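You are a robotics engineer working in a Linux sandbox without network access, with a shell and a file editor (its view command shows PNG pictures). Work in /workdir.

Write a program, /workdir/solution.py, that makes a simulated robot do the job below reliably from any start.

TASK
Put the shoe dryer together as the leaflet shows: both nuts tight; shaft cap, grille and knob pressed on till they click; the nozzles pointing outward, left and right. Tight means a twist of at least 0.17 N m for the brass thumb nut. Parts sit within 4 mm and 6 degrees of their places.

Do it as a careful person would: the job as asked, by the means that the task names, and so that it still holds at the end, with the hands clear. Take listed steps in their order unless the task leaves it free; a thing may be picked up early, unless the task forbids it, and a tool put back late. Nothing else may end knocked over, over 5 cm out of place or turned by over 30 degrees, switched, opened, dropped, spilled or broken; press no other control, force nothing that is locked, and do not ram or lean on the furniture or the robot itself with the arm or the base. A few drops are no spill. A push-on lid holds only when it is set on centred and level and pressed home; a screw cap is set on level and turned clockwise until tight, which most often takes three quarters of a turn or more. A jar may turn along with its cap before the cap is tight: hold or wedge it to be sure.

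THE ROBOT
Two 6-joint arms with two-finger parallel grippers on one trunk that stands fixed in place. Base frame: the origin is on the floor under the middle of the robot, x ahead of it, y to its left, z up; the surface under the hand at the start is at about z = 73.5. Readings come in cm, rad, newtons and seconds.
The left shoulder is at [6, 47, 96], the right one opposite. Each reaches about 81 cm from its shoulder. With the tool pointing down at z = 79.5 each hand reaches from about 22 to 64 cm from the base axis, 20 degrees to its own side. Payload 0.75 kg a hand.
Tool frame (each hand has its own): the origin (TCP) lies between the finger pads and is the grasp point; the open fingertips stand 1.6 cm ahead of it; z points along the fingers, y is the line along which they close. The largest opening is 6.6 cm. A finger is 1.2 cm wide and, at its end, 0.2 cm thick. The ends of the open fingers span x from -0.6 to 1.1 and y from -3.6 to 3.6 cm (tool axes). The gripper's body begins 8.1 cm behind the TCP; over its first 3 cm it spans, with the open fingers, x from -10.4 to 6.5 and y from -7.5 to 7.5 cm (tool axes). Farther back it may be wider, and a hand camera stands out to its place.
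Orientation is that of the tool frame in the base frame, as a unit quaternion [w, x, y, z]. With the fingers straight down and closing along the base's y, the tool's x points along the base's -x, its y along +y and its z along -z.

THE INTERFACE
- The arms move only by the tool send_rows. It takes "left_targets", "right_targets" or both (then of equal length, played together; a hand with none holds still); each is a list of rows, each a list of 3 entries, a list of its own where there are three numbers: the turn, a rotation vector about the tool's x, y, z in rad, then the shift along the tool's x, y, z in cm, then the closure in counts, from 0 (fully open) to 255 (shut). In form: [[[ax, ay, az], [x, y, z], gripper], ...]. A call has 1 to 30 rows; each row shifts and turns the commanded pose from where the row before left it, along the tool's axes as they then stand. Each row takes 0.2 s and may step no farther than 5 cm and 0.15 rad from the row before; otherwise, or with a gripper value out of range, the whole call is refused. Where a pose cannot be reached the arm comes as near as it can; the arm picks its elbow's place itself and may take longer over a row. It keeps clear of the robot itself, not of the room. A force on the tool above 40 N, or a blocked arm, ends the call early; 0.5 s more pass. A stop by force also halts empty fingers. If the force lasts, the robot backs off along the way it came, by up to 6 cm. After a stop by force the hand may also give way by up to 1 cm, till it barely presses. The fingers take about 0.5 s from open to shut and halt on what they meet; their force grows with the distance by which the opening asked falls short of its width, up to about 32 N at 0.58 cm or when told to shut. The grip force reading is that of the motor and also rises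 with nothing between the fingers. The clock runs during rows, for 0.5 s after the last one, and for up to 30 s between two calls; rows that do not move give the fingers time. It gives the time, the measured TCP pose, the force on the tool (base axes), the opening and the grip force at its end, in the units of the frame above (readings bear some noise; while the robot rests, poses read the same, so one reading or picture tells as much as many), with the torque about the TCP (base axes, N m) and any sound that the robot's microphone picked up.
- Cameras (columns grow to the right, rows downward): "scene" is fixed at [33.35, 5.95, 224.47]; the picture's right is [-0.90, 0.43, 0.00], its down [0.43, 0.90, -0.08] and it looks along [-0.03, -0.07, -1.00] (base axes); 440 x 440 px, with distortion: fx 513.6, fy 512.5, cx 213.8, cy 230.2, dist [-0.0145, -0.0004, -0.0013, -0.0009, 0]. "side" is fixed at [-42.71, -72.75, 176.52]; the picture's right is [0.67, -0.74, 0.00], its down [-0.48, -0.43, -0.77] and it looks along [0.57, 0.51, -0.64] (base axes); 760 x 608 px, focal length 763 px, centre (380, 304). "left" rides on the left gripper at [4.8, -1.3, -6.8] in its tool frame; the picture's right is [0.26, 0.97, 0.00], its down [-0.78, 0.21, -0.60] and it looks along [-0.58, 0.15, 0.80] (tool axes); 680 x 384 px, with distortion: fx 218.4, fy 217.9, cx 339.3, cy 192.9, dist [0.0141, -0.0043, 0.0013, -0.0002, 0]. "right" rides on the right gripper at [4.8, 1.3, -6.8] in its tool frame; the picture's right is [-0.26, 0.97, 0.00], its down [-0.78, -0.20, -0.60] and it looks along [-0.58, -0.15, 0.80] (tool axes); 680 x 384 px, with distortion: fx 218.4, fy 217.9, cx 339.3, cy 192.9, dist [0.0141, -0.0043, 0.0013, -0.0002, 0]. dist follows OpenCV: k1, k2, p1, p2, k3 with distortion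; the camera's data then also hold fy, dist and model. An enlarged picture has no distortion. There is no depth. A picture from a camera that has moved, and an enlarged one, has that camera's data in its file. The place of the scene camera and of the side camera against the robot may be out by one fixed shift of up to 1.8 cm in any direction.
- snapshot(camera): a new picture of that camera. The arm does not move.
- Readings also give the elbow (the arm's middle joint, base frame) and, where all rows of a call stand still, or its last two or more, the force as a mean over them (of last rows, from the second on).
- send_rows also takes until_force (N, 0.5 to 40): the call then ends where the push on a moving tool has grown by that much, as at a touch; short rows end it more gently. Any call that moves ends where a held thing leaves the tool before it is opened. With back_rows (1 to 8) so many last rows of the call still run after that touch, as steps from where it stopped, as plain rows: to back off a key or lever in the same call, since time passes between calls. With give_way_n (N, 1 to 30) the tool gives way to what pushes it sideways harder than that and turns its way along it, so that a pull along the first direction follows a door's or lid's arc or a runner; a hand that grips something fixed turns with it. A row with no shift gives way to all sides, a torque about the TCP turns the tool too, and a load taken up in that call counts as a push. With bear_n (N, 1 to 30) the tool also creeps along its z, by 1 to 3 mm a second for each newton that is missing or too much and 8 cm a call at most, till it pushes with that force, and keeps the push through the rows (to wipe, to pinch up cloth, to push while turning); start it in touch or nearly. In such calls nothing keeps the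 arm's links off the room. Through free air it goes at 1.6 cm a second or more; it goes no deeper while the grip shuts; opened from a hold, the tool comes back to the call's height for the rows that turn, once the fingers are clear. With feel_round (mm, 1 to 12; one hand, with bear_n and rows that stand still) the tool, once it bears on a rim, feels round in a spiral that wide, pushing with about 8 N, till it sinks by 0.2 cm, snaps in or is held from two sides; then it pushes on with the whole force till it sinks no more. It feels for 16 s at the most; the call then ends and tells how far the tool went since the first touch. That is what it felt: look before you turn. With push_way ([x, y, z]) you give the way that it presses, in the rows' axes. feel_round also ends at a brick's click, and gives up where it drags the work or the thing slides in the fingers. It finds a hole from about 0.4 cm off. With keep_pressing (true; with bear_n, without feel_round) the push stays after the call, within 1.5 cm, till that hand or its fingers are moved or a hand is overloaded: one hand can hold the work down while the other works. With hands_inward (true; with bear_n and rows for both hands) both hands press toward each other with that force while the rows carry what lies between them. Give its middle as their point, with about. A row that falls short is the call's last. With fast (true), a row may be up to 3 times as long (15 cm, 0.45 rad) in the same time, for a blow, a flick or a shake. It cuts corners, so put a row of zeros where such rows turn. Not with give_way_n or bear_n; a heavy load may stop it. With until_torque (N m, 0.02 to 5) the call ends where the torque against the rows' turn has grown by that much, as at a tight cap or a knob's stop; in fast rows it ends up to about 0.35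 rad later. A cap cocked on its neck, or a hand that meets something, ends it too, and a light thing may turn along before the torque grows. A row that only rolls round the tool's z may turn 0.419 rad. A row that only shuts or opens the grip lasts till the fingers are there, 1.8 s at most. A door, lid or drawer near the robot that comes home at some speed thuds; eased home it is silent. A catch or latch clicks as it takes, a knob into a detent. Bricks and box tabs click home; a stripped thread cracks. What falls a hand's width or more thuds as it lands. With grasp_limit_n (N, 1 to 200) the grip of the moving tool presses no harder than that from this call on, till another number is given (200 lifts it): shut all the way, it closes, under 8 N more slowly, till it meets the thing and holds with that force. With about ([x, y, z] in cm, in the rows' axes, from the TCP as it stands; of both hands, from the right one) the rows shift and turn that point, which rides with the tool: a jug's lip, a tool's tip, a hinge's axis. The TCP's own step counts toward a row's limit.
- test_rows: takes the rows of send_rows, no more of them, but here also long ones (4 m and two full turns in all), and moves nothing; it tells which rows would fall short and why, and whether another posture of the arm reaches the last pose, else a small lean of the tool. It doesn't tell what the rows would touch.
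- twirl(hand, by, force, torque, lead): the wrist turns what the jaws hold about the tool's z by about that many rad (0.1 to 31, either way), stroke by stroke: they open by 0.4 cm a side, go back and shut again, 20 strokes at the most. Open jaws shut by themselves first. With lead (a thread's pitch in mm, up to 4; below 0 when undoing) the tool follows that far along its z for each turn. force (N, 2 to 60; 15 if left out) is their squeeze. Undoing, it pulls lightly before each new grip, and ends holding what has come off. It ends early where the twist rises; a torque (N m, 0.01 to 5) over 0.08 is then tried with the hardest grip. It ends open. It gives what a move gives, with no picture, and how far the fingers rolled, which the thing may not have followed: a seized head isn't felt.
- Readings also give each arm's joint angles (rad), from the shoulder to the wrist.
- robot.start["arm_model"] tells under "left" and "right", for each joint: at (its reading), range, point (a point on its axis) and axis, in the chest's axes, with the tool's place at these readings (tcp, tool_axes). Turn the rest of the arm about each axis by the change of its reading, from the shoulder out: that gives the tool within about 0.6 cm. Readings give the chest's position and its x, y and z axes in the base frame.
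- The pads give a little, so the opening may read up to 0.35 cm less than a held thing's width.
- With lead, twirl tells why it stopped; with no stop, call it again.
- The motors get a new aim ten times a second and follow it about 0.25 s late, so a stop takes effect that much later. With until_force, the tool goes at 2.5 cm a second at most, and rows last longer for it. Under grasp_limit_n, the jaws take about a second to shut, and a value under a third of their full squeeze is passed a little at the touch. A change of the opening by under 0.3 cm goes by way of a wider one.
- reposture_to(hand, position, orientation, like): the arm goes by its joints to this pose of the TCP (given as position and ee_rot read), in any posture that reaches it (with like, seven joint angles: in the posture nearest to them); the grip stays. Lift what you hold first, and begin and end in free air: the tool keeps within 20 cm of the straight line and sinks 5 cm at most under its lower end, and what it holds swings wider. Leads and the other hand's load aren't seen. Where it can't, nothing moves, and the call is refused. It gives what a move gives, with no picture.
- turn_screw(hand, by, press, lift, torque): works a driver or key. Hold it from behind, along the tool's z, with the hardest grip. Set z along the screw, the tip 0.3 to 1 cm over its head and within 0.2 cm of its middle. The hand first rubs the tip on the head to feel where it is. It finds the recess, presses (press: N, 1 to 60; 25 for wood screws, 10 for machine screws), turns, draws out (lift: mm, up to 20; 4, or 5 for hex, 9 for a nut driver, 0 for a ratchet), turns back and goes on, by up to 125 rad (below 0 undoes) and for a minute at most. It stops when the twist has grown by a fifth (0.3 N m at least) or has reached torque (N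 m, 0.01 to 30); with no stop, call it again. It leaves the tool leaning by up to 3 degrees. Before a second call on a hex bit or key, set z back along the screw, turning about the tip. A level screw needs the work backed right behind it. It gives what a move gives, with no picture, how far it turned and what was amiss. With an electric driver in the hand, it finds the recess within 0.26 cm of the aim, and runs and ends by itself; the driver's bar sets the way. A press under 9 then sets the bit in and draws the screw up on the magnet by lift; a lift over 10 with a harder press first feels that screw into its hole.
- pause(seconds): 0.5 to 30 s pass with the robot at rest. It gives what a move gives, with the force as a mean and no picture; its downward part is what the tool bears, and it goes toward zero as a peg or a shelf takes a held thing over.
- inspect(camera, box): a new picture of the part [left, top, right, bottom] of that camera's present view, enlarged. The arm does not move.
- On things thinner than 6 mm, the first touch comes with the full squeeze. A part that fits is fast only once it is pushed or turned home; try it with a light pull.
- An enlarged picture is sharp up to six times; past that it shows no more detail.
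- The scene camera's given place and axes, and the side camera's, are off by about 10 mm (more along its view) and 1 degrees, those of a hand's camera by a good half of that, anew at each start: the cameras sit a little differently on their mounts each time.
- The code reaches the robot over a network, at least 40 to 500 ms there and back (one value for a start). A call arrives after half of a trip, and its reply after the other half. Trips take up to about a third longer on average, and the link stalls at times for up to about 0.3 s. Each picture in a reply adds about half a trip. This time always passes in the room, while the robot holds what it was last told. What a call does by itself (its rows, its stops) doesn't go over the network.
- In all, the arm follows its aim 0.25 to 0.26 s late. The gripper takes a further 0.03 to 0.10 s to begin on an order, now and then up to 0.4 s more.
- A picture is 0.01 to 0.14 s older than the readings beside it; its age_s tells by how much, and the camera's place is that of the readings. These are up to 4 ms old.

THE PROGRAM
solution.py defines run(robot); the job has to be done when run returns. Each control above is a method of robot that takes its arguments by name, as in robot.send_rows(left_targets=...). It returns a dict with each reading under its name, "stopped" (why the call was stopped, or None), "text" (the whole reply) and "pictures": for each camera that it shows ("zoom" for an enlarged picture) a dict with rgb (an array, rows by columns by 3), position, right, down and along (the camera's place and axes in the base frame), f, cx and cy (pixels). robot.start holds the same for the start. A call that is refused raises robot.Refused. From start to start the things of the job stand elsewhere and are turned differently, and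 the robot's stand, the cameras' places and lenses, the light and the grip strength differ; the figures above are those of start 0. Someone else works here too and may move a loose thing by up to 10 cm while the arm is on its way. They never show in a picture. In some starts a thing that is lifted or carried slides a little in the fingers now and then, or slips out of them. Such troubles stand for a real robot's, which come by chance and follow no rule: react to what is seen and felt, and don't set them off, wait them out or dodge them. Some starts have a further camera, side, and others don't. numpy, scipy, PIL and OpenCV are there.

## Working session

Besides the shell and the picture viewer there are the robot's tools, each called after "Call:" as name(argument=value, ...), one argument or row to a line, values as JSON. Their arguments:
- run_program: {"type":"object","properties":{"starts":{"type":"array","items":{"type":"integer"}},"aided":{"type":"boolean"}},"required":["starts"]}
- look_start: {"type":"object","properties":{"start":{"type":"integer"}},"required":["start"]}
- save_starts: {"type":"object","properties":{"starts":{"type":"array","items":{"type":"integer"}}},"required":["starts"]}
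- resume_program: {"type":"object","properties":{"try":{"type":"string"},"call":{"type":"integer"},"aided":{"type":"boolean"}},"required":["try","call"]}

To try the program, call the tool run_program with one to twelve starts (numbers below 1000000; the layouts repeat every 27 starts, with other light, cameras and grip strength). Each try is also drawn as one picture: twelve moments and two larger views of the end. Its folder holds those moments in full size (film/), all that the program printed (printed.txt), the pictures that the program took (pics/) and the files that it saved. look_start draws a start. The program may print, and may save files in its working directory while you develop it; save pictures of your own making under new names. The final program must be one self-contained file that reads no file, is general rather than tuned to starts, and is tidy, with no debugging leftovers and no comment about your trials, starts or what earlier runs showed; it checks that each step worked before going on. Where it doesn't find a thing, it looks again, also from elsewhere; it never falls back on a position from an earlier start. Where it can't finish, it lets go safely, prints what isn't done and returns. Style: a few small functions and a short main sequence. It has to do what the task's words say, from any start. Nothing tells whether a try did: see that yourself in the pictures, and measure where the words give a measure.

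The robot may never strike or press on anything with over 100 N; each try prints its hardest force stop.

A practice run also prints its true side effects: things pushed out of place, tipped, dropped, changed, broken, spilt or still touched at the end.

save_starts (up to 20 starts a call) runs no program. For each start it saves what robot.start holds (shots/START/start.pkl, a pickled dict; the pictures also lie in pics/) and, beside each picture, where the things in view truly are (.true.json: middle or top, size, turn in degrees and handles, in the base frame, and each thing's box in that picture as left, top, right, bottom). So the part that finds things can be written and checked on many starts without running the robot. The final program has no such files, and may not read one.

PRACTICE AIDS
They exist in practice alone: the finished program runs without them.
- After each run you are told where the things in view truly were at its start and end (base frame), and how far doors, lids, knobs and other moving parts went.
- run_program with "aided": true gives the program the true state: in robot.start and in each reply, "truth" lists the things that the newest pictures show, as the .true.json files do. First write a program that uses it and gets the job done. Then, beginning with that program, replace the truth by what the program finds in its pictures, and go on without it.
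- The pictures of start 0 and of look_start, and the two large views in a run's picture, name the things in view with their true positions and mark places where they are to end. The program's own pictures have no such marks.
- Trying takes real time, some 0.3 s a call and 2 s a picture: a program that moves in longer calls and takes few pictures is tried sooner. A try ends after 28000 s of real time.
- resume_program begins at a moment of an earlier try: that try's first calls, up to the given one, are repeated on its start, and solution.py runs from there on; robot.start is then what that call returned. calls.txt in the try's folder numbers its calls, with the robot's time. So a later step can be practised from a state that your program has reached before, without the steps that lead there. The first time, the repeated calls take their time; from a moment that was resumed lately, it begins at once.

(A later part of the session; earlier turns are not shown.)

```bash
cd /workdir && cat src/g_plan.py && grep -n '"nut"' src/b_models.py src/f_find.py
```

```text
# ---------------------------------------------------------------- planning grips

Grip = collections.namedtuple("Grip", "width heights depth floor aside", defaults=[0.38])
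GRIPS = {  # what is pinched: its width, the heights to pinch at, how far out on the pads, the tips' lowest height
    "fan": Grip(5.4, [1.0], 0.9, 0.2),
    "cap": Grip(1.4, [0.75], 1.15, 0.25),
    "filter": Grip(0.8, [4.1], 0.8, 3.0),
    "pot": Grip(4.0, [2.9], 0.6, 1.5),
    "lid": Grip(5.1, [0.2], 1.45, 0.0),
    "nut": Grip(2.38, [1.1], 0.85, 0.25, 0.3),
    "grille": Grip(5.6, [0.95], 1.25, 0.58),
    "knob": Grip(2.4, [0.95], 1.1, 0.42),
    "long tube": Grip(3.4, [10.3, 8.0, 5.0, 11.6], 0.6, 1.0),
    "short tube": Grip(3.4, [4.6, 2.6, 5.6], 0.6, 0.8),
    "nozzle": Grip(3.44, [1.6, 2.5], 0.7, 0.25),
}
SPOUT = pose((1.9, 0, 5.6), about_y(63 * DEG))
PADS, TIPS, LENS = np.array([(0.3, 0, 1.05), (0.385, 0, 1.6), (4.8, 0, -6.8)])
THREAD = 0.6
WALL, STUB = Grip(0.4, [5.0], 0.6, 3.0), Grip(2.6, [1.5], 0.8, 0.65)
ROUND = ("fan", "cap", "pot", "nut", "grille", "knob", "long tube", "short tube")
TIPPY = {"filter": 15, "nozzle": 6}
SNAPPING = ("cap", "grille", "knob")
TOP_HEAVY = ("nozzle", "long tube", "short tube")
DOWNWARD = about_y(math.pi)


class Thing:
    """A thing on the bench; slot is where it has been fitted, fast whether it clicked or is tight."""

    def __init__(self, kind, T):
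        self.kind, self.shape, self.T = kind, SHAPES[kind], T
        self.slot, self.fast, self.turned = None, False, 0.0

    def hulls(self, T=None):
        return [hull.moved(self.T if T is None else T) for hull in self.shape.hulls]

    def middle(self):
        return carry(self.T, self.shape.middle)


class Terrain:
    """A height map of the bench, widened by growing margins, and tool poses that led to trouble."""

    CELL, LOW, SIZE = 0.2, np.array([-4, -95]), np.array([520, 950])
    MARGINS = (0, 0.2, 0.4, 0.8, 1.2, 1.8, 2.6, 3.6)

    def __init__(self, ground, hulls, failed=()):
        top, self.failed = ground.copy(), failed
        for hull in hulls:
            (i0, j0), (i1, j1) = self.cells(hull.corners.min(0)), self.cells(hull.corners.max(0)) + 1
            xy = self.LOW + self.CELL * (np.stack(np.mgrid[i0:i1, j0:j1], -1) + 0.5)
            planes = hull.planes[hull.planes[:, 2] > 0.05]
            roof = (-(xy @ planes[:, :2].T + planes[:, 3] - 0.1 * norm(planes[:, :2], axis=1)) / planes[:, 2]).min(-1)
            covered = np.zeros(roof.shape, np.uint8)
            cv2.fillConvexPoly(covered, cv2.convexHull((self.cells(hull.corners) - (i0, j0))[:, ::-1].astype(np.int32)), 1)
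            np.maximum(top[i0:i1, j0:j1], np.minimum(roof, hull.corners[:, 2].max()) * covered, out=top[i0:i1, j0:j1])
        self.levels = [top]
        for k in range(1, round(self.MARGINS[-1] / self.CELL) + 1):
            top = cv2.dilate(top, cv2.getStructuringElement(cv2.MORPH_CROSS if k % 2 else cv2.MORPH_RECT, (3, 3)))
            if round(k * self.CELL, 1) in self.MARGINS:
                self.levels.append(top)

    @classmethod
    def cells(cls, points):
        return np.clip(((points[..., :2] - cls.LOW) / cls.CELL).astype(int), 0, cls.SIZE - 1)

    def clearance(self, points):
        """The level room round each set of points; below zero where one lies in something."""
        index, z = self.cells(points) @ (self.SIZE[1], 1), points[..., 2]
        room = np.full(points.shape[:-2], -1.0)
        for margin, level in zip(self.MARGINS, self.levels):
            room[(z > level.take(index)).all(-1)] = margin
        return room


def carry_all(poses, points):
    return points @ np.swapaxes(poses[..., :3, :3], -1, -2) + poses[..., None, :3, 3]


def opening(kind, slack=None):
    return min(OPEN, GRIPS[kind].width + (slack or (0.7 if kind == "filter" else 1.1)))


def pinch(grip, place, yaw, lean):
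    """The tool's pose whose pads meet at place, leaning about the line along which they close."""
    T = pose(place, about_z(yaw) @ about_y(lean) @ DOWNWARD) @ pose((-grip.aside, 0, -grip.depth))
    return shifted(T, UP * max(0, grip.floor - carry(T, hand_points(grip.width)[:12])[:, 2].min()))


@functools.cache
def grips_of(kind):
    """Tool poses in the thing's frame: one row for each way to hold it, one column for each
    turn of the thing that makes no difference."""
    grip, shape = GRIPS[kind], SHAPES[kind]
    leans = np.array([0, 7, 15, 22, 30, 37, 44, 50, 57, 65, 75, 90]) * DEG
    places, yaws, turns = [(0, 0, z) for z in grip.heights], [0], range(0, 360, 12)
    if kind == "nozzle":
        yaws, turns = np.arange(0, 360, 15) * DEG, [0]
    elif kind == "filter":
        turns = [0, 180]
    elif kind == "lid":
        places, yaws, turns = [(0, k * 4.93, grip.heights[0]) for k in (-1, 1)], [0, math.pi], [0]
    grips = [pinch(grip, place, yaw, lean) for place in places for yaw in yaws for lean in np.r_[leans, -leans[1:]]]
    if kind == "nut":
        grips += [pose((0, 0, 1.56), DOWNWARD) @ pinch(grip, (0, 0, 0.45), 0, lean) for lean in np.r_[leans[:-1], -leans[1:-1]]]
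    elif kind == "nozzle":
        grips += [pinch(grip, places[0], yaw, a * DEG) for yaw in yaws[::2] for a in range(110, 251, 20)]
        grips += [SPOUT @ pinch(grip._replace(floor=-9), (0, 0, 0), yaw, a * DEG) for yaw in yaws for a in range(-135, 136, 15)
                  if abs(a) > 25 or math.sin(yaw) ** 2 < 0.1]
    skin = np.r_[hand_points(opening(kind, 1.8))[:48], hand_points(grip.width + 0.3)[48:]]
    if kind == "lid":
        grips += [pinch(STUB, (x, y, STUB.heights[0]), math.atan2(y, x) + k * math.pi / 2, lean * DEG)
                  for x, y in SPIGOTS for k in (-1, 1) for lean in range(-50, 51, 10)]
    else:
        grips = [G for G in grips if min(hull.gap(carry(G, skin)).min() for hull in shape.hulls) > 0.15
                 and carry(inv(G), shape.corners)[:, 2].min() > -6]
    return np.array([[flat(0, 0, 0, a * DEG) @ G for a in turns] for G in grips])


@functools.cache
def drawbacks(kind):
    """A cost for grips that hold less surely, or that spoil the hand camera's view."""
    grips, shape = grips_of(kind), SHAPES[kind]
    if kind == "lid":
        return 2.0 * (abs(grips[..., 0, 3]) < 5)
    if "tube" in kind:
        to_lens = np.min([hull.gap(carry_all(grips, LENS[None]))[..., 0] for hull in shape.hulls], 0)
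        foot = inv(grips)[..., :3, 3] - LENS
        return 0.8 * (4.6 - to_lens).clip(0) ** 2 + 9 * np.arctan2(foot[..., 0], foot[..., 2]).clip(0, 0.25)
    if kind != "nozzle":
        return 6 * (kind == "filter") * (grips[..., 2, 0] + 0.26).clip(0, 0.5)
    to_lens = norm(carry_all(inv(grips), shape.corners) - LENS, axis=-1).min(-1)
    fingers = carry_all(grips, hand_points(GRIPS[kind].width)[48:])
    to_fingers = np.min([hull.gap(fingers).min(-1) for hull in shape.hulls], 0)
    by_spout = carry_all(grips, PADS[None])[..., 0, 2] > 4.5
    return by_spout * (3 + 4 * abs(grips[..., 2, 1])) + (4.2 - to_lens).clip(0, 2) + 1.0 * (to_fingers < 0.22)


@functools.cache
def seating_costs(kind):
    """A cost for leaning grips, and for those from which a nozzle hides its seat from the camera."""
    grips = grips_of(kind)[:, 0]
    slant = np.arccos(unit(carry_all(grips, LENS[None]))[:, 0, 2])
    return np.arccos(-grips[:, 2, 2].clip(-1, 1)) + 3 * (kind == "nozzle") * (1 - slant / (28 * DEG)).clip(0)


def rests_of(kind):
    """Attitudes in which a thing can be set down."""
    turns = [flat(0, 0, 0, a * DEG) for a in range(0, 360, 45)]
    downs = FALLEN[kind][:2] if kind in ("nozzle", "nut") else []
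    return turns[:1 if kind in ROUND else None] + [T @ tipped(down) for T in turns for down in downs]


def backed(T, distance):
    return T @ pose((0, 0, -distance))


def crowding(tools, terrain, width):
    """A cost for the hand's nearness to things; infinite where it is blocked, or its way out is."""
    skin = hand_points(width)
    points = carry_all(tools, np.r_[skin, skin[skin[:, 2] < -14][::2] - (0, 0, 6)])
    points[..., 24:, 2] -= 0.4
    room = terrain.clearance(points)
    return np.where(room < 0.2, np.inf, 1.5 / (room + 0.1).clip(0.1))


def efforts(chain, tools, terrain, width):
    """What it costs to go to these tool poses; infinite where they are out of reach or blocked."""
    cost = chain.strain(tools) + 2.5 * (1 + tools[..., 2, 2]).clip(0) ** 0.5
    some = np.isfinite(cost)
    near = tools[some]
    cost[some] += 0.4 * (chain.strain(raised(near, 3)).clip(0, 9) + chain.strain(backed(near, 5)).clip(0, 9))
    if terrain is not None:
        cost[some] += np.where(terrain.clearance(chain.forearm(near)) < 2.6, np.inf, crowding(near, terrain, width))
        for T in terrain.failed:
            unlike = ((near - T) ** 2)[:, :3, :3].sum((1, 2))
            cost[some] += 4 * np.exp(-unlike / 0.3) * (norm((near - T)[:, :3, 3], axis=1) < 7)
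    return cost


def best_turns(chain, kind, T, terrain, extra=0):
    """For each grip of a thing at T: its least cost and the tool's pose for that."""
    tools = T @ grips_of(kind)
    cost = efforts(chain, tools, terrain, opening(kind)) + extra + drawbacks(kind)
    return cost.min(1), tools[np.arange(len(tools)), cost.argmin(1)]
src/b_models.py:13:         "lid": circle(0.435, 0.4, -1).at((*TIMER, 0)), "nut": circle(0.32, 1.56, -1, 30),
src/b_models.py:101:    "nut": (rod(1.19, 0.66, 1.56, 0, 0.1) + circle(1.19, 0.66, 0, 50) + circle(1.17, 1.56, 0, 70) + MARKS["nut"]
src/f_find.py:30:    "nut": Kind(2, "yellow white glare", [0], 0, 0.4),
src/f_find.py:38:    "nut": [(0.72, 0, -0.695), (1, 0, 0), (0.001, 0, 1)],
src/f_find.py:41:SMALL = ("nut", "cap", "knob")
src/f_find.py:163:        elif kind in ("nut", "knob") and fit.T[2, 2] > 0.9:
src/f_find.py:164:            hole = refine(MARKS["nut"], [self], fit.T, fit.T, doubt(0.08, 0.1), (3, 2)).score
src/f_find.py:165:            share = min(share, 0.35 + 0.6 * (hole if kind == "nut" else 1 - hole))
```

```bash
cd /workdir && cat src/j_hands.py
```

```text
# ---------------------------------------------------------------- picking up and putting on

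TIGHT_TWIST = 0.2
TOUCHES = {"nozzle": 1, "filter": 3, "grille": 3}
ATTEMPTS = {"nozzle": 10, "lid": 3}
THREAD_ANGLE = 39.0


def unspun(kind, T, like):
    """A round thing's pose T, turned about its axis to be nearest to another."""
    return pose(T[:3, 3], between(like[:3, 2], T[:3, 2]) @ like[:3, :3]) if kind in ROUND else T


def hover_over(thing, tool):
    """The tool drawn back till its fingertips are clear of the thing."""
    return backed(tool, 3.6 - carry(inv(tool) @ thing.T, thing.shape.corners)[:, 2].min())


def belief(view, thing, fit):
    """How well a fit is borne out; a nozzle must also show its colour."""
    points = carry(fit.T, thing.shape.body)
    red, _, blue = view.sample(view.rgb, view.pixels(points)[None])[0].T + 5.0
    orange = (red > 2.1 * blue)[view.free(points)]
    share = orange.mean() if thing.kind == "nozzle" and len(orange) > 5 else 1
    return fit.score * (fit.count >= 40) * min(1, share / 0.75)


def other_ways(bench, thing, T):
    """Poses that a thing seen poorly at T may have instead: a nozzle turned, a small part
    toppled, a tube cocked on its spigot."""
    if thing.kind in SMALL and not thing.slot:
        foot = carry(thing.T, thing.shape.corners)[:, 2].min() - TABLE
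        ways = [np.eye(4)] + [flat(0, 0, 0, a * DEG) @ tipped(down) for down in FALLEN[thing.kind] for a in range(0, 360, 30)]
        return [resting(thing.kind, pose(carry(T, thing.shape.middle)) @ S @ pose(-thing.shape.middle), foot) for S in ways]
    if thing.kind == "nozzle" and T[2, 2] > 0.9:
        return [T @ flat(0, 0, 0, a * DEG) for a in range(20, 360, 20)]
    leans = [about_z(a * DEG)[0] * lean * DEG for lean in (10, 20) for a in range(0, 360, 45)]
    cocked = [nudged(thing.T, np.r_[0, 0, 0, lean], carry(thing.T, SPIGOT * UP)) for lean in leans]
    return cocked if "tube" in thing.kind and bench.on_housing(thing) else []


def read_face(view, nut, on_table):
    """See whether a level nut shows its round bore or its square hub, and turn its pose over
    to agree; tell whether it shows either."""
    over = pose((0, 0, 2.22), DOWNWARD)
    upright = nut.T if nut.T[2, 2] > 0 else nut.T @ over
    bore = refine(MARKS["bore"], [view], upright, upright, doubt(0.05, 0.1), (4, 3, 2)).score
    hub = max(refine(MARKS["hub"], [view], T, T, doubt(0.05, (1, 1, 6)), (4, 3, 2)).score
              for a in range(0, 90, 10) for T in [upright @ over @ flat(0, 0, 0, a * DEG)])
    print("  face", round(bore, 2), round(hub, 2), round(nut.T[2, 2], 2))  #dbg
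    if (hub - bore) * nut.T[2, 2] > 0.06:
        nut.T, sight = nut.T @ over, view.eye - nut.middle()
        nut.T = shifted(nut.T, on_table * sight * (resting("nut", nut.T) - nut.T)[2, 3] / sight[2])
    return max(bore, hub) > 0.12


def track(cell, arm, thing, reach, tilt=None, guesses=()):
    """Measure a resting thing's pose from close by; tell whether it was seen."""
    view = cell.screened(arm.look(thing.middle(), thing.shape.radius + reach), thing)
    tilt = tilt or (8 if thing.kind == "nozzle" else 0.7 if thing.T[2, 2] > 0.9 else 2)
    unsure, nearer = doubt((2, 2, 0.3), (tilt, tilt, 15)), unit(view.eye - thing.middle())
    fits = [locate(thing.shape, [view], T, unsure, 0.4) for T in guesses]
    for depth in 0, 0.7, -0.7:
        fits.append(locate(thing.shape, [view], shifted(thing.T, depth * nearer), unsure, reach))
        if fits[-1].score > 0.55:
            break
    fit = max(fits, key=lambda fit: belief(view, thing, fit) + 0.04 * (fit in fits[:len(guesses)]))
    if belief(view, thing, fit) < 0.6:
        others = [locate(thing.shape, [view], T, unsure, 0.8, 1) for T in other_ways(cell.bench, thing, fit.T)]
        fit = max([fit] + others, key=lambda f: belief(view, thing, f) + 0.08 * (f is fit))
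    print("  track", thing.kind, round(belief(view, thing, fit), 2), fit.count, round(fit.score, 2), offset(fit.T, thing.T)[:3], offset(fit.T, thing.T)[3:] / DEG)  #dbg
    show(view, (thing.shape, fit.T))  #dbg
    if belief(view, thing, fit) < 0.37:
        return False
    thing.T = unspun(thing.kind, fit.T, thing.T)
    if thing.kind == "nut" and not thing.slot and abs(thing.T[2, 2]) > 0.9:
        return read_face(view, thing, not cell.bench.on_housing(thing))
    return True


def swung(arm, angles):
    """The load's poses after turning about the pads by these angles."""
    tool = arm.tool()
    return [nudged(arm.load.T, np.r_[0, 0, 0, a * DEG * tool[:3, 1]], carry(tool, PADS)) for a in angles]


def likeliest(fit, rivals, margin, toll):
    """A fit, unless a rival beats it by a margin and a toll for each radian between them."""
    return max([fit] + rivals, key=lambda f: f.score * min(1, f.count / (0.8 * fit.count + 1)) + margin * (f is fit)
               - toll * norm(offset(f.T, fit.T)[3:]))


def fit_load(arm, view, reach):
    """The load's pose in a view. A filter is seen edge-on, where the score hardly shows that it has turned."""
    thing, shape, axes = arm.load, arm.load.shape, arm.tool()[:3, :3]
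    slips, swings = (0, -5, 5, -10, 10, -16, 16, -23, 23, -30, 30), range(40, 330, 12) if thing.kind in TOP_HEAVY else ()
    if thing.kind == "filter":
        fit = locate(shape, [view], thing.T, doubt((0.2, 0.08, 0.1), 1, axes))
        rivals = [locate(shape, [view], T, doubt((0.35, 0.1, 0.35), (1.5, 5, 1.5), axes)) for T in swung(arm, slips)]
        fit, good = likeliest(fit, rivals, 0.1, 0.2), 0.36
    else:
        fit, good = locate(shape, [view], thing.T, doubt((0.4, 0.15, 0.3), (2, 3, 3), axes), reach), max(0.5, 0.85 * arm.match)
    for least, angles in (good, slips), (0.41, swings):
        if fit.score < least:
            rivals = [locate(shape, [view], T, doubt((1, 0.2, 1), 5, axes), 1.5, 1) for T in swung(arm, angles)]
            fit = likeliest(fit, rivals, 0.08, 0.5 * (thing.kind in SMALL))
    return fit


def check_hold(cell, arm, view=None, reach=0.6):
    """Measure how the load sits in the fingers; tell by what angle it has turned in them."""
    thing, before = arm.load, arm.load.T
    view = cell.screened(copy.copy(view or arm.look(thing.middle(), thing.shape.radius + 0.6)), thing)
    fit = fit_load(arm, view, reach)
    print("  hold", round(fit.score, 2), fit.count, arm.width, offset(inv(arm.tool()) @ fit.T, arm.held) * np.r_[1, 1, 1, [1 / DEG] * 3])  #dbg
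    show(view, (thing.shape, fit.T))  #dbg
    if fit.score > 0.3:
        thing.T = unspun(thing.kind, fit.T, before)
        arm.held, arm.match = inv(arm.tool()) @ thing.T, fit.score
    angle = norm(offset(thing.T, before)[3:])
    if angle > 22 * DEG:
        raise Trouble(f"the {thing.kind} has swung round in the fingers")
    return angle


def roomy_opening(cell, thing, tool, slacks):
    """The widest of these openings for which there is room round a thing."""
    terrain, tool = cell.bench.terrain(thing), raised(tool, 0.4)
    widths = [opening(thing.kind, slack) for slack in slacks]
    return max((w for w in widths if terrain.clearance(carry(tool, hand_points(w))) >= 0.4), default=opening(thing.kind))


def gripping(cell, thing, grip):
    """The tool's pose for a grip; on a nozzle, with the fingertips well clear of what it rests on."""
    tool, low = thing.T @ grip, max(TABLE - 0.2, carry(thing.T, thing.shape.corners)[:, 2].min())
    floor = low + (0.9 if cell.bench.on_housing(thing) else 0.5) if thing.kind == "nozzle" else 0
    return raised(tool, max(0, floor - carry(tool, hand_points(opening(thing.kind))[:12])[:, 2].min()))


def reach_for(cell, arm, thing, tool):
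    """Bring the open fingers round a thing, watching it on the way; tell whether the grip still suits it."""
    grip, tilt = inv(thing.T) @ tool, 5 if cell.bench.aloft(thing) and not thing.slot else None
    arm.closure = closure_for(roomy_opening(cell, thing, tool, (1.1, 1.45, 1.8)))
    cell.travel(arm, raised(hover_over(thing, tool), 1))
    for look, reach in enumerate((2.0, 1.0, 0.6, 0.6)):
        before = thing.middle()
        if not track(cell, arm, thing, reach, tilt):
            cell.bench.ghosts.append(thing)
            raise Trouble(f"the {thing.kind} is not where it was", thing)
        if norm(offset(thing.T @ grip, tool)[3:]) > 25 * DEG:
            return False
        tool = gripping(cell, thing, grip)
        arm.glide(hover_over(thing, tool))
        if look and norm(thing.middle() - before) < 0.3:
            break
    arm.glide(backed(tool, 1.4), 1.0, until_force=12)
    if arm.ease(tool, 8) > (1.0 if thing.kind in TOP_HEAVY + ("pot",) else 0.6):
        arm.glide(hover_over(thing, arm.tool()), 1.0)
        raise Trouble(f"the fingers do not get round the {thing.kind}")
    print("  at pick", offset(arm.tool(), tool)[:3])  #dbg
    return True


def pick(cell, arm, thing):
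    arm.load, arm.held, arm.match = thing, inv(arm.tool()) @ thing.T, 0.7
    arm.grip(0)
    arm.follow(cell.rising(arm, arm.tool(), 4))
    arm.snapped, arm.balks = False, 0
    check_hold(cell, arm)


def tool_for(cell, arm, goal):
    """The tool's pose that brings the load to the goal, in the handiest of its like turns."""
    kind = arm.load.kind
    turns = range(0, 360, 6) if kind in ROUND else [0, 180] if kind == "filter" else [0]
    tools = np.array([goal @ flat(0, 0, 0, a * DEG) @ inv(arm.held) for a in turns])
    for terrain, lift in ((cell.bench.terrain(arm.load), 0), (cell.bench.terrain(arm.load), 0.8), (None, 0.8)):
        cost = efforts(arm.chain, raised(tools, lift), terrain, opening(kind))
        if cost.min() < np.inf:
            return tools[cost.argmin()]
    return tools[norm(arm.chain.wrist(tools), axis=1).argmin()]


def goal_for(cell, slot, like):
    """The slot's pose, in the one of its equal turns that is nearest to another pose."""
    goals = [cell.bench.housing.T @ slot.place @ flat(0, 0, 0, a) for a in (0, math.pi * (slot.kind == "filter"))]
    return unspun(slot.kind, min(goals, key=lambda T: norm(T - like)), like)


def tube_under(cell, slot):
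    """The tube that a nozzle's slot lies on."""
    return next(cell.bench.fitted(tube) for tube in SLOTS["tube"] if norm((tube.place - slot.place)[:2, 3]) < 1)


def sight_seat(cell, arm, slot):
    """The slot's pose and the load's, measured in one enlarged view."""
    goal = goal_for(cell, slot, arm.load.T)
    rim = raised(goal, slot.rim - slot.place[2, 3])[:3, 3]
    view = arm.look((rim + arm.load.middle()) / 2, arm.load.shape.radius + 1.5 + norm(rim - arm.load.middle()) / 2)
    check_hold(cell, arm, view, 0.3)
    if slot.kind == "nozzle":
        base = tube_under(cell, slot)
        shape, view, unsure, reach = base.shape, cell.screened(view, base), doubt((0.4, 0.4, 0.15), 0.7), 0.8
    else:
        base, (shape, view), unsure, reach = cell.bench.housing, cell.landmark(view), doubt((0.15, 0.15, 0.05), 0.2), 0.3
    fit = locate(shape, [view], base.T, unsure, reach)
    seen = unspun(base.kind, fit.T, base.T) @ inv(base.T) @ goal if fit.score > 0.3 else goal
    print("  seat", round(fit.score, 2), fit.count, offset(seen, goal)[:3], "load off", offset(arm.load.T, seen) * np.r_[1, 1, 1, [1 / DEG] * 3])  #dbg
    show(view, (shape, fit.T))  #dbg
    if fit.count > 150 and fit.score < 0.2 and slot.kind not in ("nozzle", "lid"):
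        raise Trouble(f"the seat of the {slot.kind} is not where it was")
    if fit.count > 100 and fit.score < 0.35 and slot.kind == "nozzle":
        raise Trouble(f"the {base.kind} is not on its spigot", base)
    return seen


def poise(cell, arm, slot, height):
    """Bring the load this high over its slot; tell the slot's pose as it is seen from there."""
    goal = sight_seat(cell, arm, slot)
    for _ in range(3):
        arm.glide(raised(goal, height) @ inv(arm.held), 0.7)
        goal = sight_seat(cell, arm, slot)
        if norm((goal - arm.load.T)[:2, 3]) < 0.7:
            break
    return goal


class Hunch:
    """Where to try next for a seat, beside the place at which it was seen along a line of sight."""

    def __init__(self, sight, kind):
        steps = np.linspace(-0.8, 0.8, 41)
        self.spots, self.aim = np.stack(np.meshgrid(steps, steps), -1).reshape(-1, 2), np.zeros(2)
        error, self.capture = (0.3, 0.3) if kind == "nozzle" else (0.09, 0.16)
        spread = error ** 2 * np.eye(2) + 0.25 ** 2 * np.outer(sight[:2], sight[:2])
        self.odds = (1 + (self.spots @ inv(spread) * self.spots).sum(1) / 4) ** -3

    def rule_out(self, spot):
        far = norm(self.spots - spot, axis=1) / self.capture
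        self.odds *= 1 - 0.6 * np.exp(-far ** 2)
        self.aim = self.spots[np.argmax(self.odds * np.exp(-far / 3))]


def creep(arm, goal, lift, calm, hunch):
    """Lower the load in small steps, steering it over its seat and feeling round; tell whether it went in.
    A nozzle is not slid about, since its tube would rock along."""
    kind, touches, aim = arm.load.kind, 0, hunch.aim
    inside = -0.7 if kind in TOP_HEAVY else -0.4
    for step in range(45):
        miss, push = offset(goal, arm.load.T), arm.force[2] - calm
        height = -miss[2] - lift
        print("     ", step, -miss[:2], round(height, 2), arm.force, miss[3:] / DEG, aim)  #dbg
        if arm.snapped or height < inside:
            return arm.snapped or norm(miss[:2]) < 0.9
        jammed = (touches or push > 5) and norm(arm.force[:2]) > 15 or push > 9 and height > 0.6
        if jammed or touches > TOUCHES.get(kind, 14):
            break
        if push > 5 and height < 0.6:
            inside, touches = inside if touches or kind in TOP_HEAVY else height - 0.22, touches + 1
            hunch.rule_out(-miss[:2])
            aim = aim if kind == "nozzle" else hunch.aim
        aside, tilt = miss[:2] + aim, miss[3:] - np.clip(miss[3:], -0.6 * DEG, 0.6 * DEG)
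        over = touches or height < -0.1 or norm(aside) < 0.08 + 0.004 * step + 0.5 * max(height - 0.2, 0)
        sink = np.interp(push, (2, 5, 8, 11), (-max(0.14, 0.3 * height), -0.04, 0, 0.1)) if over else 0
        arm.nudge(np.r_[0.7 * aside, sink, 0.4 * tilt], arm.load.T[:3, 3])
    return kind in SNAPPING and height < (0.2 if kind == "grille" else -0.2)


def lower(arm, point, level, calm):
    """Take a point of the tool straight down till it clicks or bears on something at about this level."""
    goal = np.r_[carry(arm.tool(), point)[:2], level]
    for _ in range(20):
        miss = goal - carry(arm.tool(), point)
        print("   lower", -miss, arm.force)  #dbg
        if arm.snapped or arm.force[2] - calm > 5 or miss[2] > 0.8:
            break
        aside = 0.7 * (miss[:2] - np.clip(miss[:2], -0.12, 0.12))
        arm.nudge(np.r_[aside, np.clip(0.4 * miss[2], -0.6, -0.15), 0, 0, 0], carry(arm.tool(), point))


def press(cell, arm, level, lift, calm):
    """Push the load down till it clicks or sits; tell whether it is in."""
    thing = arm.load
    if thing.kind == "filter" and check_hold(cell, arm) > 3 * DEG:
        return False
    lower(arm, arm.held[:3, 3], level, calm)
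    for force in range(6, 18 if thing.kind in SNAPPING else 8 if thing.kind in TOP_HEAVY else 14, 2):
        if arm.snapped or thing.kind not in SNAPPING and thing.T[2, 3] < level + 0.25:
            break
        arm.bear(force * UP, arm.held[:3, 3])
        print("   press", force, round(thing.T[2, 3] - level, 2), arm.force, arm.lag / DEG)  #dbg
    if arm.snapped:
        return True
    check_hold(cell, arm)
    print("   in", round(thing.T[2, 3] - level, 2), thing.T[:3, 2])  #dbg
    upright = angle_between(thing.T[:3, 2], UP) < 5 * DEG
    return upright and -0.5 < thing.T[2, 3] - level < np.clip(0.45, 0.33 * lift, 0.6 * lift)


def let_go(cell, arm):
    """Open as wide as there is room, and draw back. The least pull would undo a click, so that push stays on."""
    thing, arm.load = arm.load, None
    if not arm.snapped:
        arm.relax()
    arm.grip(roomy_opening(cell, thing, arm.tool(), [1.1] if thing.kind == "cap" else (1.1, 1.5, 2.0, 2.6)))
    arm.glide(hover_over(thing, arm.tool()), 1.0)
    thing.fast = arm.snapped and thing.kind in SNAPPING


def put_down(cell, arm, goal):
    thing, tool = arm.load, tool_for(cell, arm, goal)
    goal, arm.snapped = tool @ arm.held, False
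    cell.travel(arm, raised(tool, 3))
    check_hold(cell, arm)
    calm = arm.calm()
    arm.glide(raised(goal, 1) @ inv(arm.held), 1.0, until_force=10)
    lower(arm, arm.held[:3, 3], goal[2, 3], calm)
    if thing.T[2, 3] > goal[2, 3] + 1 + arm.balks ** 2:
        arm.balks += 1
        raise Trouble(f"something keeps the {thing.kind} off the table")
    let_go(cell, arm)
    if not track(cell, arm, thing, 1.5):
        raise Trouble(f"the {thing.kind} did not stay where it was put", thing)


def insert(cell, arm, slot):
    """Bring the load to its slot and put it in."""
    lift, hunch = slot.rim - slot.place[2, 3], None
    for attempt in range(ATTEMPTS.get(slot.kind, 7)):
        above = raised(tool_for(cell, arm, cell.bench.housing.T @ slot.place), lift + 3)
        if not attempt or norm((above - arm.tool())[:3, 3]) > 1.5:
            cell.travel(arm, above)
        if slot.kind != "lid" and not cell.keep_sight(arm):
            continue
        goal, calm = poise(cell, arm, slot, lift + 0.8), arm.calm()
        hunch = hunch or Hunch(unit((goal - arm.camera())[:3, 3]), slot.kind)
        cell.calibration.doubt_housing(0.1, 0.2 * DEG)
        if creep(arm, goal, lift, calm, hunch) and press(cell, arm, goal[2, 3], lift, calm):
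            return
        arm.glide(raised(arm.tool(), goal[2, 3] + lift + 3 - arm.load.T[2, 3]), 0.7)
    raise Trouble(f"the {slot.kind} does not go in", tube_under(cell, slot) if slot.kind == "nozzle" else None)


def confirm(cell, arm, thing, slot):
    """Look at a thing that should be in its slot, and note it as fitted if it is; tell whether it was seen."""
    if slot.kind != "lid":
        cell.sight_housing(arm, 3)
    goal = goal_for(cell, slot, thing.T)
    guesses = [goal @ flat(0, 0, 0, a * DEG) for a in ((0, -10, 10, -22, 22) if slot.kind == "nozzle" else [0])]
    if not thing.fast and not track(cell, arm, thing, 1.0, 2.5, guesses):
        return False
    goal = goal_for(cell, slot, thing.T)
    miss = offset(thing.T, goal, thing.shape.middle)
    print("  FINAL", thing.kind, thing.fast, miss * np.r_[1, 1, 1, [1 / DEG] * 3])  #dbg
    sits = norm(miss[:2]) < 0.8 and miss[2] < 0.5 and abs(miss[3:]).max() < 4.5 * DEG
    if thing.fast or sits:
        thing.slot, thing.T = slot, goal
    elif norm(miss[:2]) < 0.8:
        thing.T[2, 3] = max(thing.T[2, 3], goal[2, 3])
    return True


def mount(cell, arm, slot):
    """Fit the load into its slot, let go and see that it sits."""
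    thing = arm.load
    insert(cell, arm, slot)
    let_go(cell, arm)
    if not confirm(cell, arm, thing, slot):
        raise Trouble(f"the {thing.kind} is not to be seen in its place", thing)
    if not thing.slot:
        raise Trouble(f"the {thing.kind} does not sit right")


def push_home(cell, thing):
    """Press a seated part with the shut fingertips till it clicks."""
    top, before = thing.shape.corners[:, 2].max(), thing.T
    arm, tool = cell.approach(gazes(carry(thing.T, top * UP), [0]) @ pose(-TIPS), 0, thing)
    if not cell.keep_sight(arm):
        return
    arm.glide(raised(thing.T @ inv(before) @ tool, 1), 0.7)
    arm.glide(raised(thing.T @ inv(before) @ tool, 0.7))
    arm.snapped = False
    lower(arm, TIPS, thing.T[2, 3] + top, arm.calm())
    for force in range(6, 32, 2):
        if not arm.snapped:
            arm.bear(force * UP, TIPS)
            print("   push", force, carry(arm.tool(), TIPS) - carry(thing.T, top * UP), arm.force)  #dbg
    arm.relax()
    arm.glide(raised(arm.tool(), 3), 1.0)
    thing.fast = arm.snapped
    if not thing.fast:
        thing.slot = None
        raise Trouble(f"the {thing.kind} does not click")


def nut_pose(cell, nut):
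    """Where a nut should be on its stud after the turns that it has had."""
    return raised(goal_for(cell, nut.slot, nut.T), -THREAD * min(1, nut.turned / THREAD_ANGLE))


def wrench(arm, place, idle):
    """Twist on in small steps with the hardest grip, stopping if the fingers slip; tell the twist that the nut stood."""
    arm.grip(0)
    aim, width, peak, firm = arm.q, arm.width, 0.0, arm.q[5]
    for _ in range(14):
        print("    wrench", round(arm.q[5], 3), "twist", round(arm.twist, 2), "idle", round(idle, 2), arm.force, arm.width)  #dbg
        twist = arm.twist - max(idle, 0.02)
        peak, firm = max(peak, twist), firm if peak > 0.15 else arm.q[5]
        slipping = peak > 0.15 and twist < peak - 0.08 or arm.q[5] > firm + 0.2 or abs(arm.width - width) > 0.08
        if peak > 0.26 or slipping:
            break
        last, aim = aim, arm.pivoted(aim + np.eye(6)[5] * (0.1 if twist < 0.13 else 0.05), PADS, place)
        arm.lead(aim - last)
    return peak


def stroke(arm, nut, angle):
    """Grip the nut, turn it by up to this angle and open; tell whether it proved tight.
    Bearing down on it starts the thread and keeps the housing from turning along."""
    arm.relax()
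    place, first = nut.T[:3, 3], arm.q[5]
    arm.sweep(first + 0.1, PADS, place)
    idle, stopped = arm.twist, None
    arm.grip(2.0)
    if arm.width > 2.2:
        arm.bear(4 * UP, PADS)
        stopped = arm.sweep(first + angle, PADS, place, until_torque=0.1)
    print("   stroke", round(nut.turned, 1), "twist", round(arm.twist, 2), "idle", round(idle, 2), arm.force, arm.width, arm.lag / DEG, str(stopped)[:150])  #dbg
    tight = "torque" in (stopped or "") and wrench(arm, place, idle) > TIGHT_TWIST
    nut.turned += arm.q[5] - first - 0.1
    arm.relax()
    arm.grip(3.8)
    return tight


def tighten(cell, nut):
    """Run a nut down in strokes till it proves tight twice without turning freely in between."""
    top, nut.T, proofs = goal_for(cell, nut.slot, nut.T), nut_pose(cell, nut), 0
    cost, side, tool, angle = cell.bench.strokes(top, cell.bench.terrain(nut))
    if cost == np.inf:
        raise Trouble("no hand gets over the nut")
    print("TIGHTEN", side, round(cost, 1), angle, tool[:3, 2])  #dbg
    arm = cell.use(side)
    reach_for(cell, arm, nut, tool)
    first = arm.q[5]
    for _ in range(math.ceil(46 / angle) + 8):
        before = nut.turned
        proofs = stroke(arm, nut, angle) + proofs * int(nut.turned - before < 0.8 * angle)
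        arm.sweep(first, PADS, nut.T[:3, 3])
        if proofs == 2 or not track(cell, arm, nut, 0.5):
            break
        centred = shifted(tool, (nut.T - top)[:3, 3] * (1, 1, 0))
        print("   nut", offset(nut.T, nut_pose(cell, nut))[:3], "tool", offset(arm.tool(), centred, PADS) * np.r_[1, 1, 1, [1 / DEG] * 3])  #dbg
        for _ in range(3):
            if norm(offset(arm.tool(), centred, PADS) * (1, 1, 1, 7, 7, 7)) > 0.4:
                arm.glide(centred, 0.5)
    arm.glide(hover_over(nut, arm.tool()), 1.0)
    cell.calibration.doubt_housing(0.3, 1 * DEG)
    cell.sight_housing(arm, 3)
    seat = raised(goal_for(cell, nut.slot, nut.T), -THREAD)
    if not track(cell, arm, nut, 1.0, 0.7, [seat]):
        raise Trouble("the nut is not on its stud", nut)
    print("  TIGHT", proofs, round(nut.turned, 1), offset(nut.T, seat)[:3])  #dbg
    nut.fast = proofs == 2 and (nut.T[2, 3] < seat[2, 3] + 0.4 or nut.turned > 0.85 * THREAD_ANGLE)
    nut.T = seat
    if not nut.fast:
        raise Trouble("the nut is not tight yet", nut if nut.turned > 1.7 * THREAD_ANGLE else None)


def tug(cell, site):
    """Slide the housing to the site by one of its walls."""
    housing = cell.bench.housing
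    site = pose(site[:3, 3], housing.T[:3, :3])
    move = cell.bench.tugs(site, cell.bench.terrain())
    if move.cost == np.inf:
        raise Trouble("no hand gets at the housing's wall")
    arm, grip = cell.use(move.side), inv(housing.T) @ move.pick
    arm.closure = closure_for(2.2)
    cell.travel(arm, backed(move.pick, 5))
    if not cell.keep_sight(arm):
        raise Trouble("the housing is not where it was")
    arm.glide(backed(housing.T @ grip, 3))
    if arm.ease(housing.T @ grip, 8) < 0.7:
        arm.grip(0)
        grip = inv(housing.T) @ arm.tool()
        arm.glide(site @ grip, 1.0)
        print("  tugged", offset(arm.tool(), site @ grip) * np.r_[1, 1, 1, [1 / DEG] * 3], arm.force, arm.reply["stopped"])  #dbg
        arm.relax()
        cell.calibration.doubt_housing(1.5, 6 * DEG, arm.tool() @ inv(grip))
        cell.shift_housing(cell.calibration.housing())
        arm.grip(2.2)
    arm.glide(backed(arm.tool(), 5))
    cell.study_housing(move.side)
```

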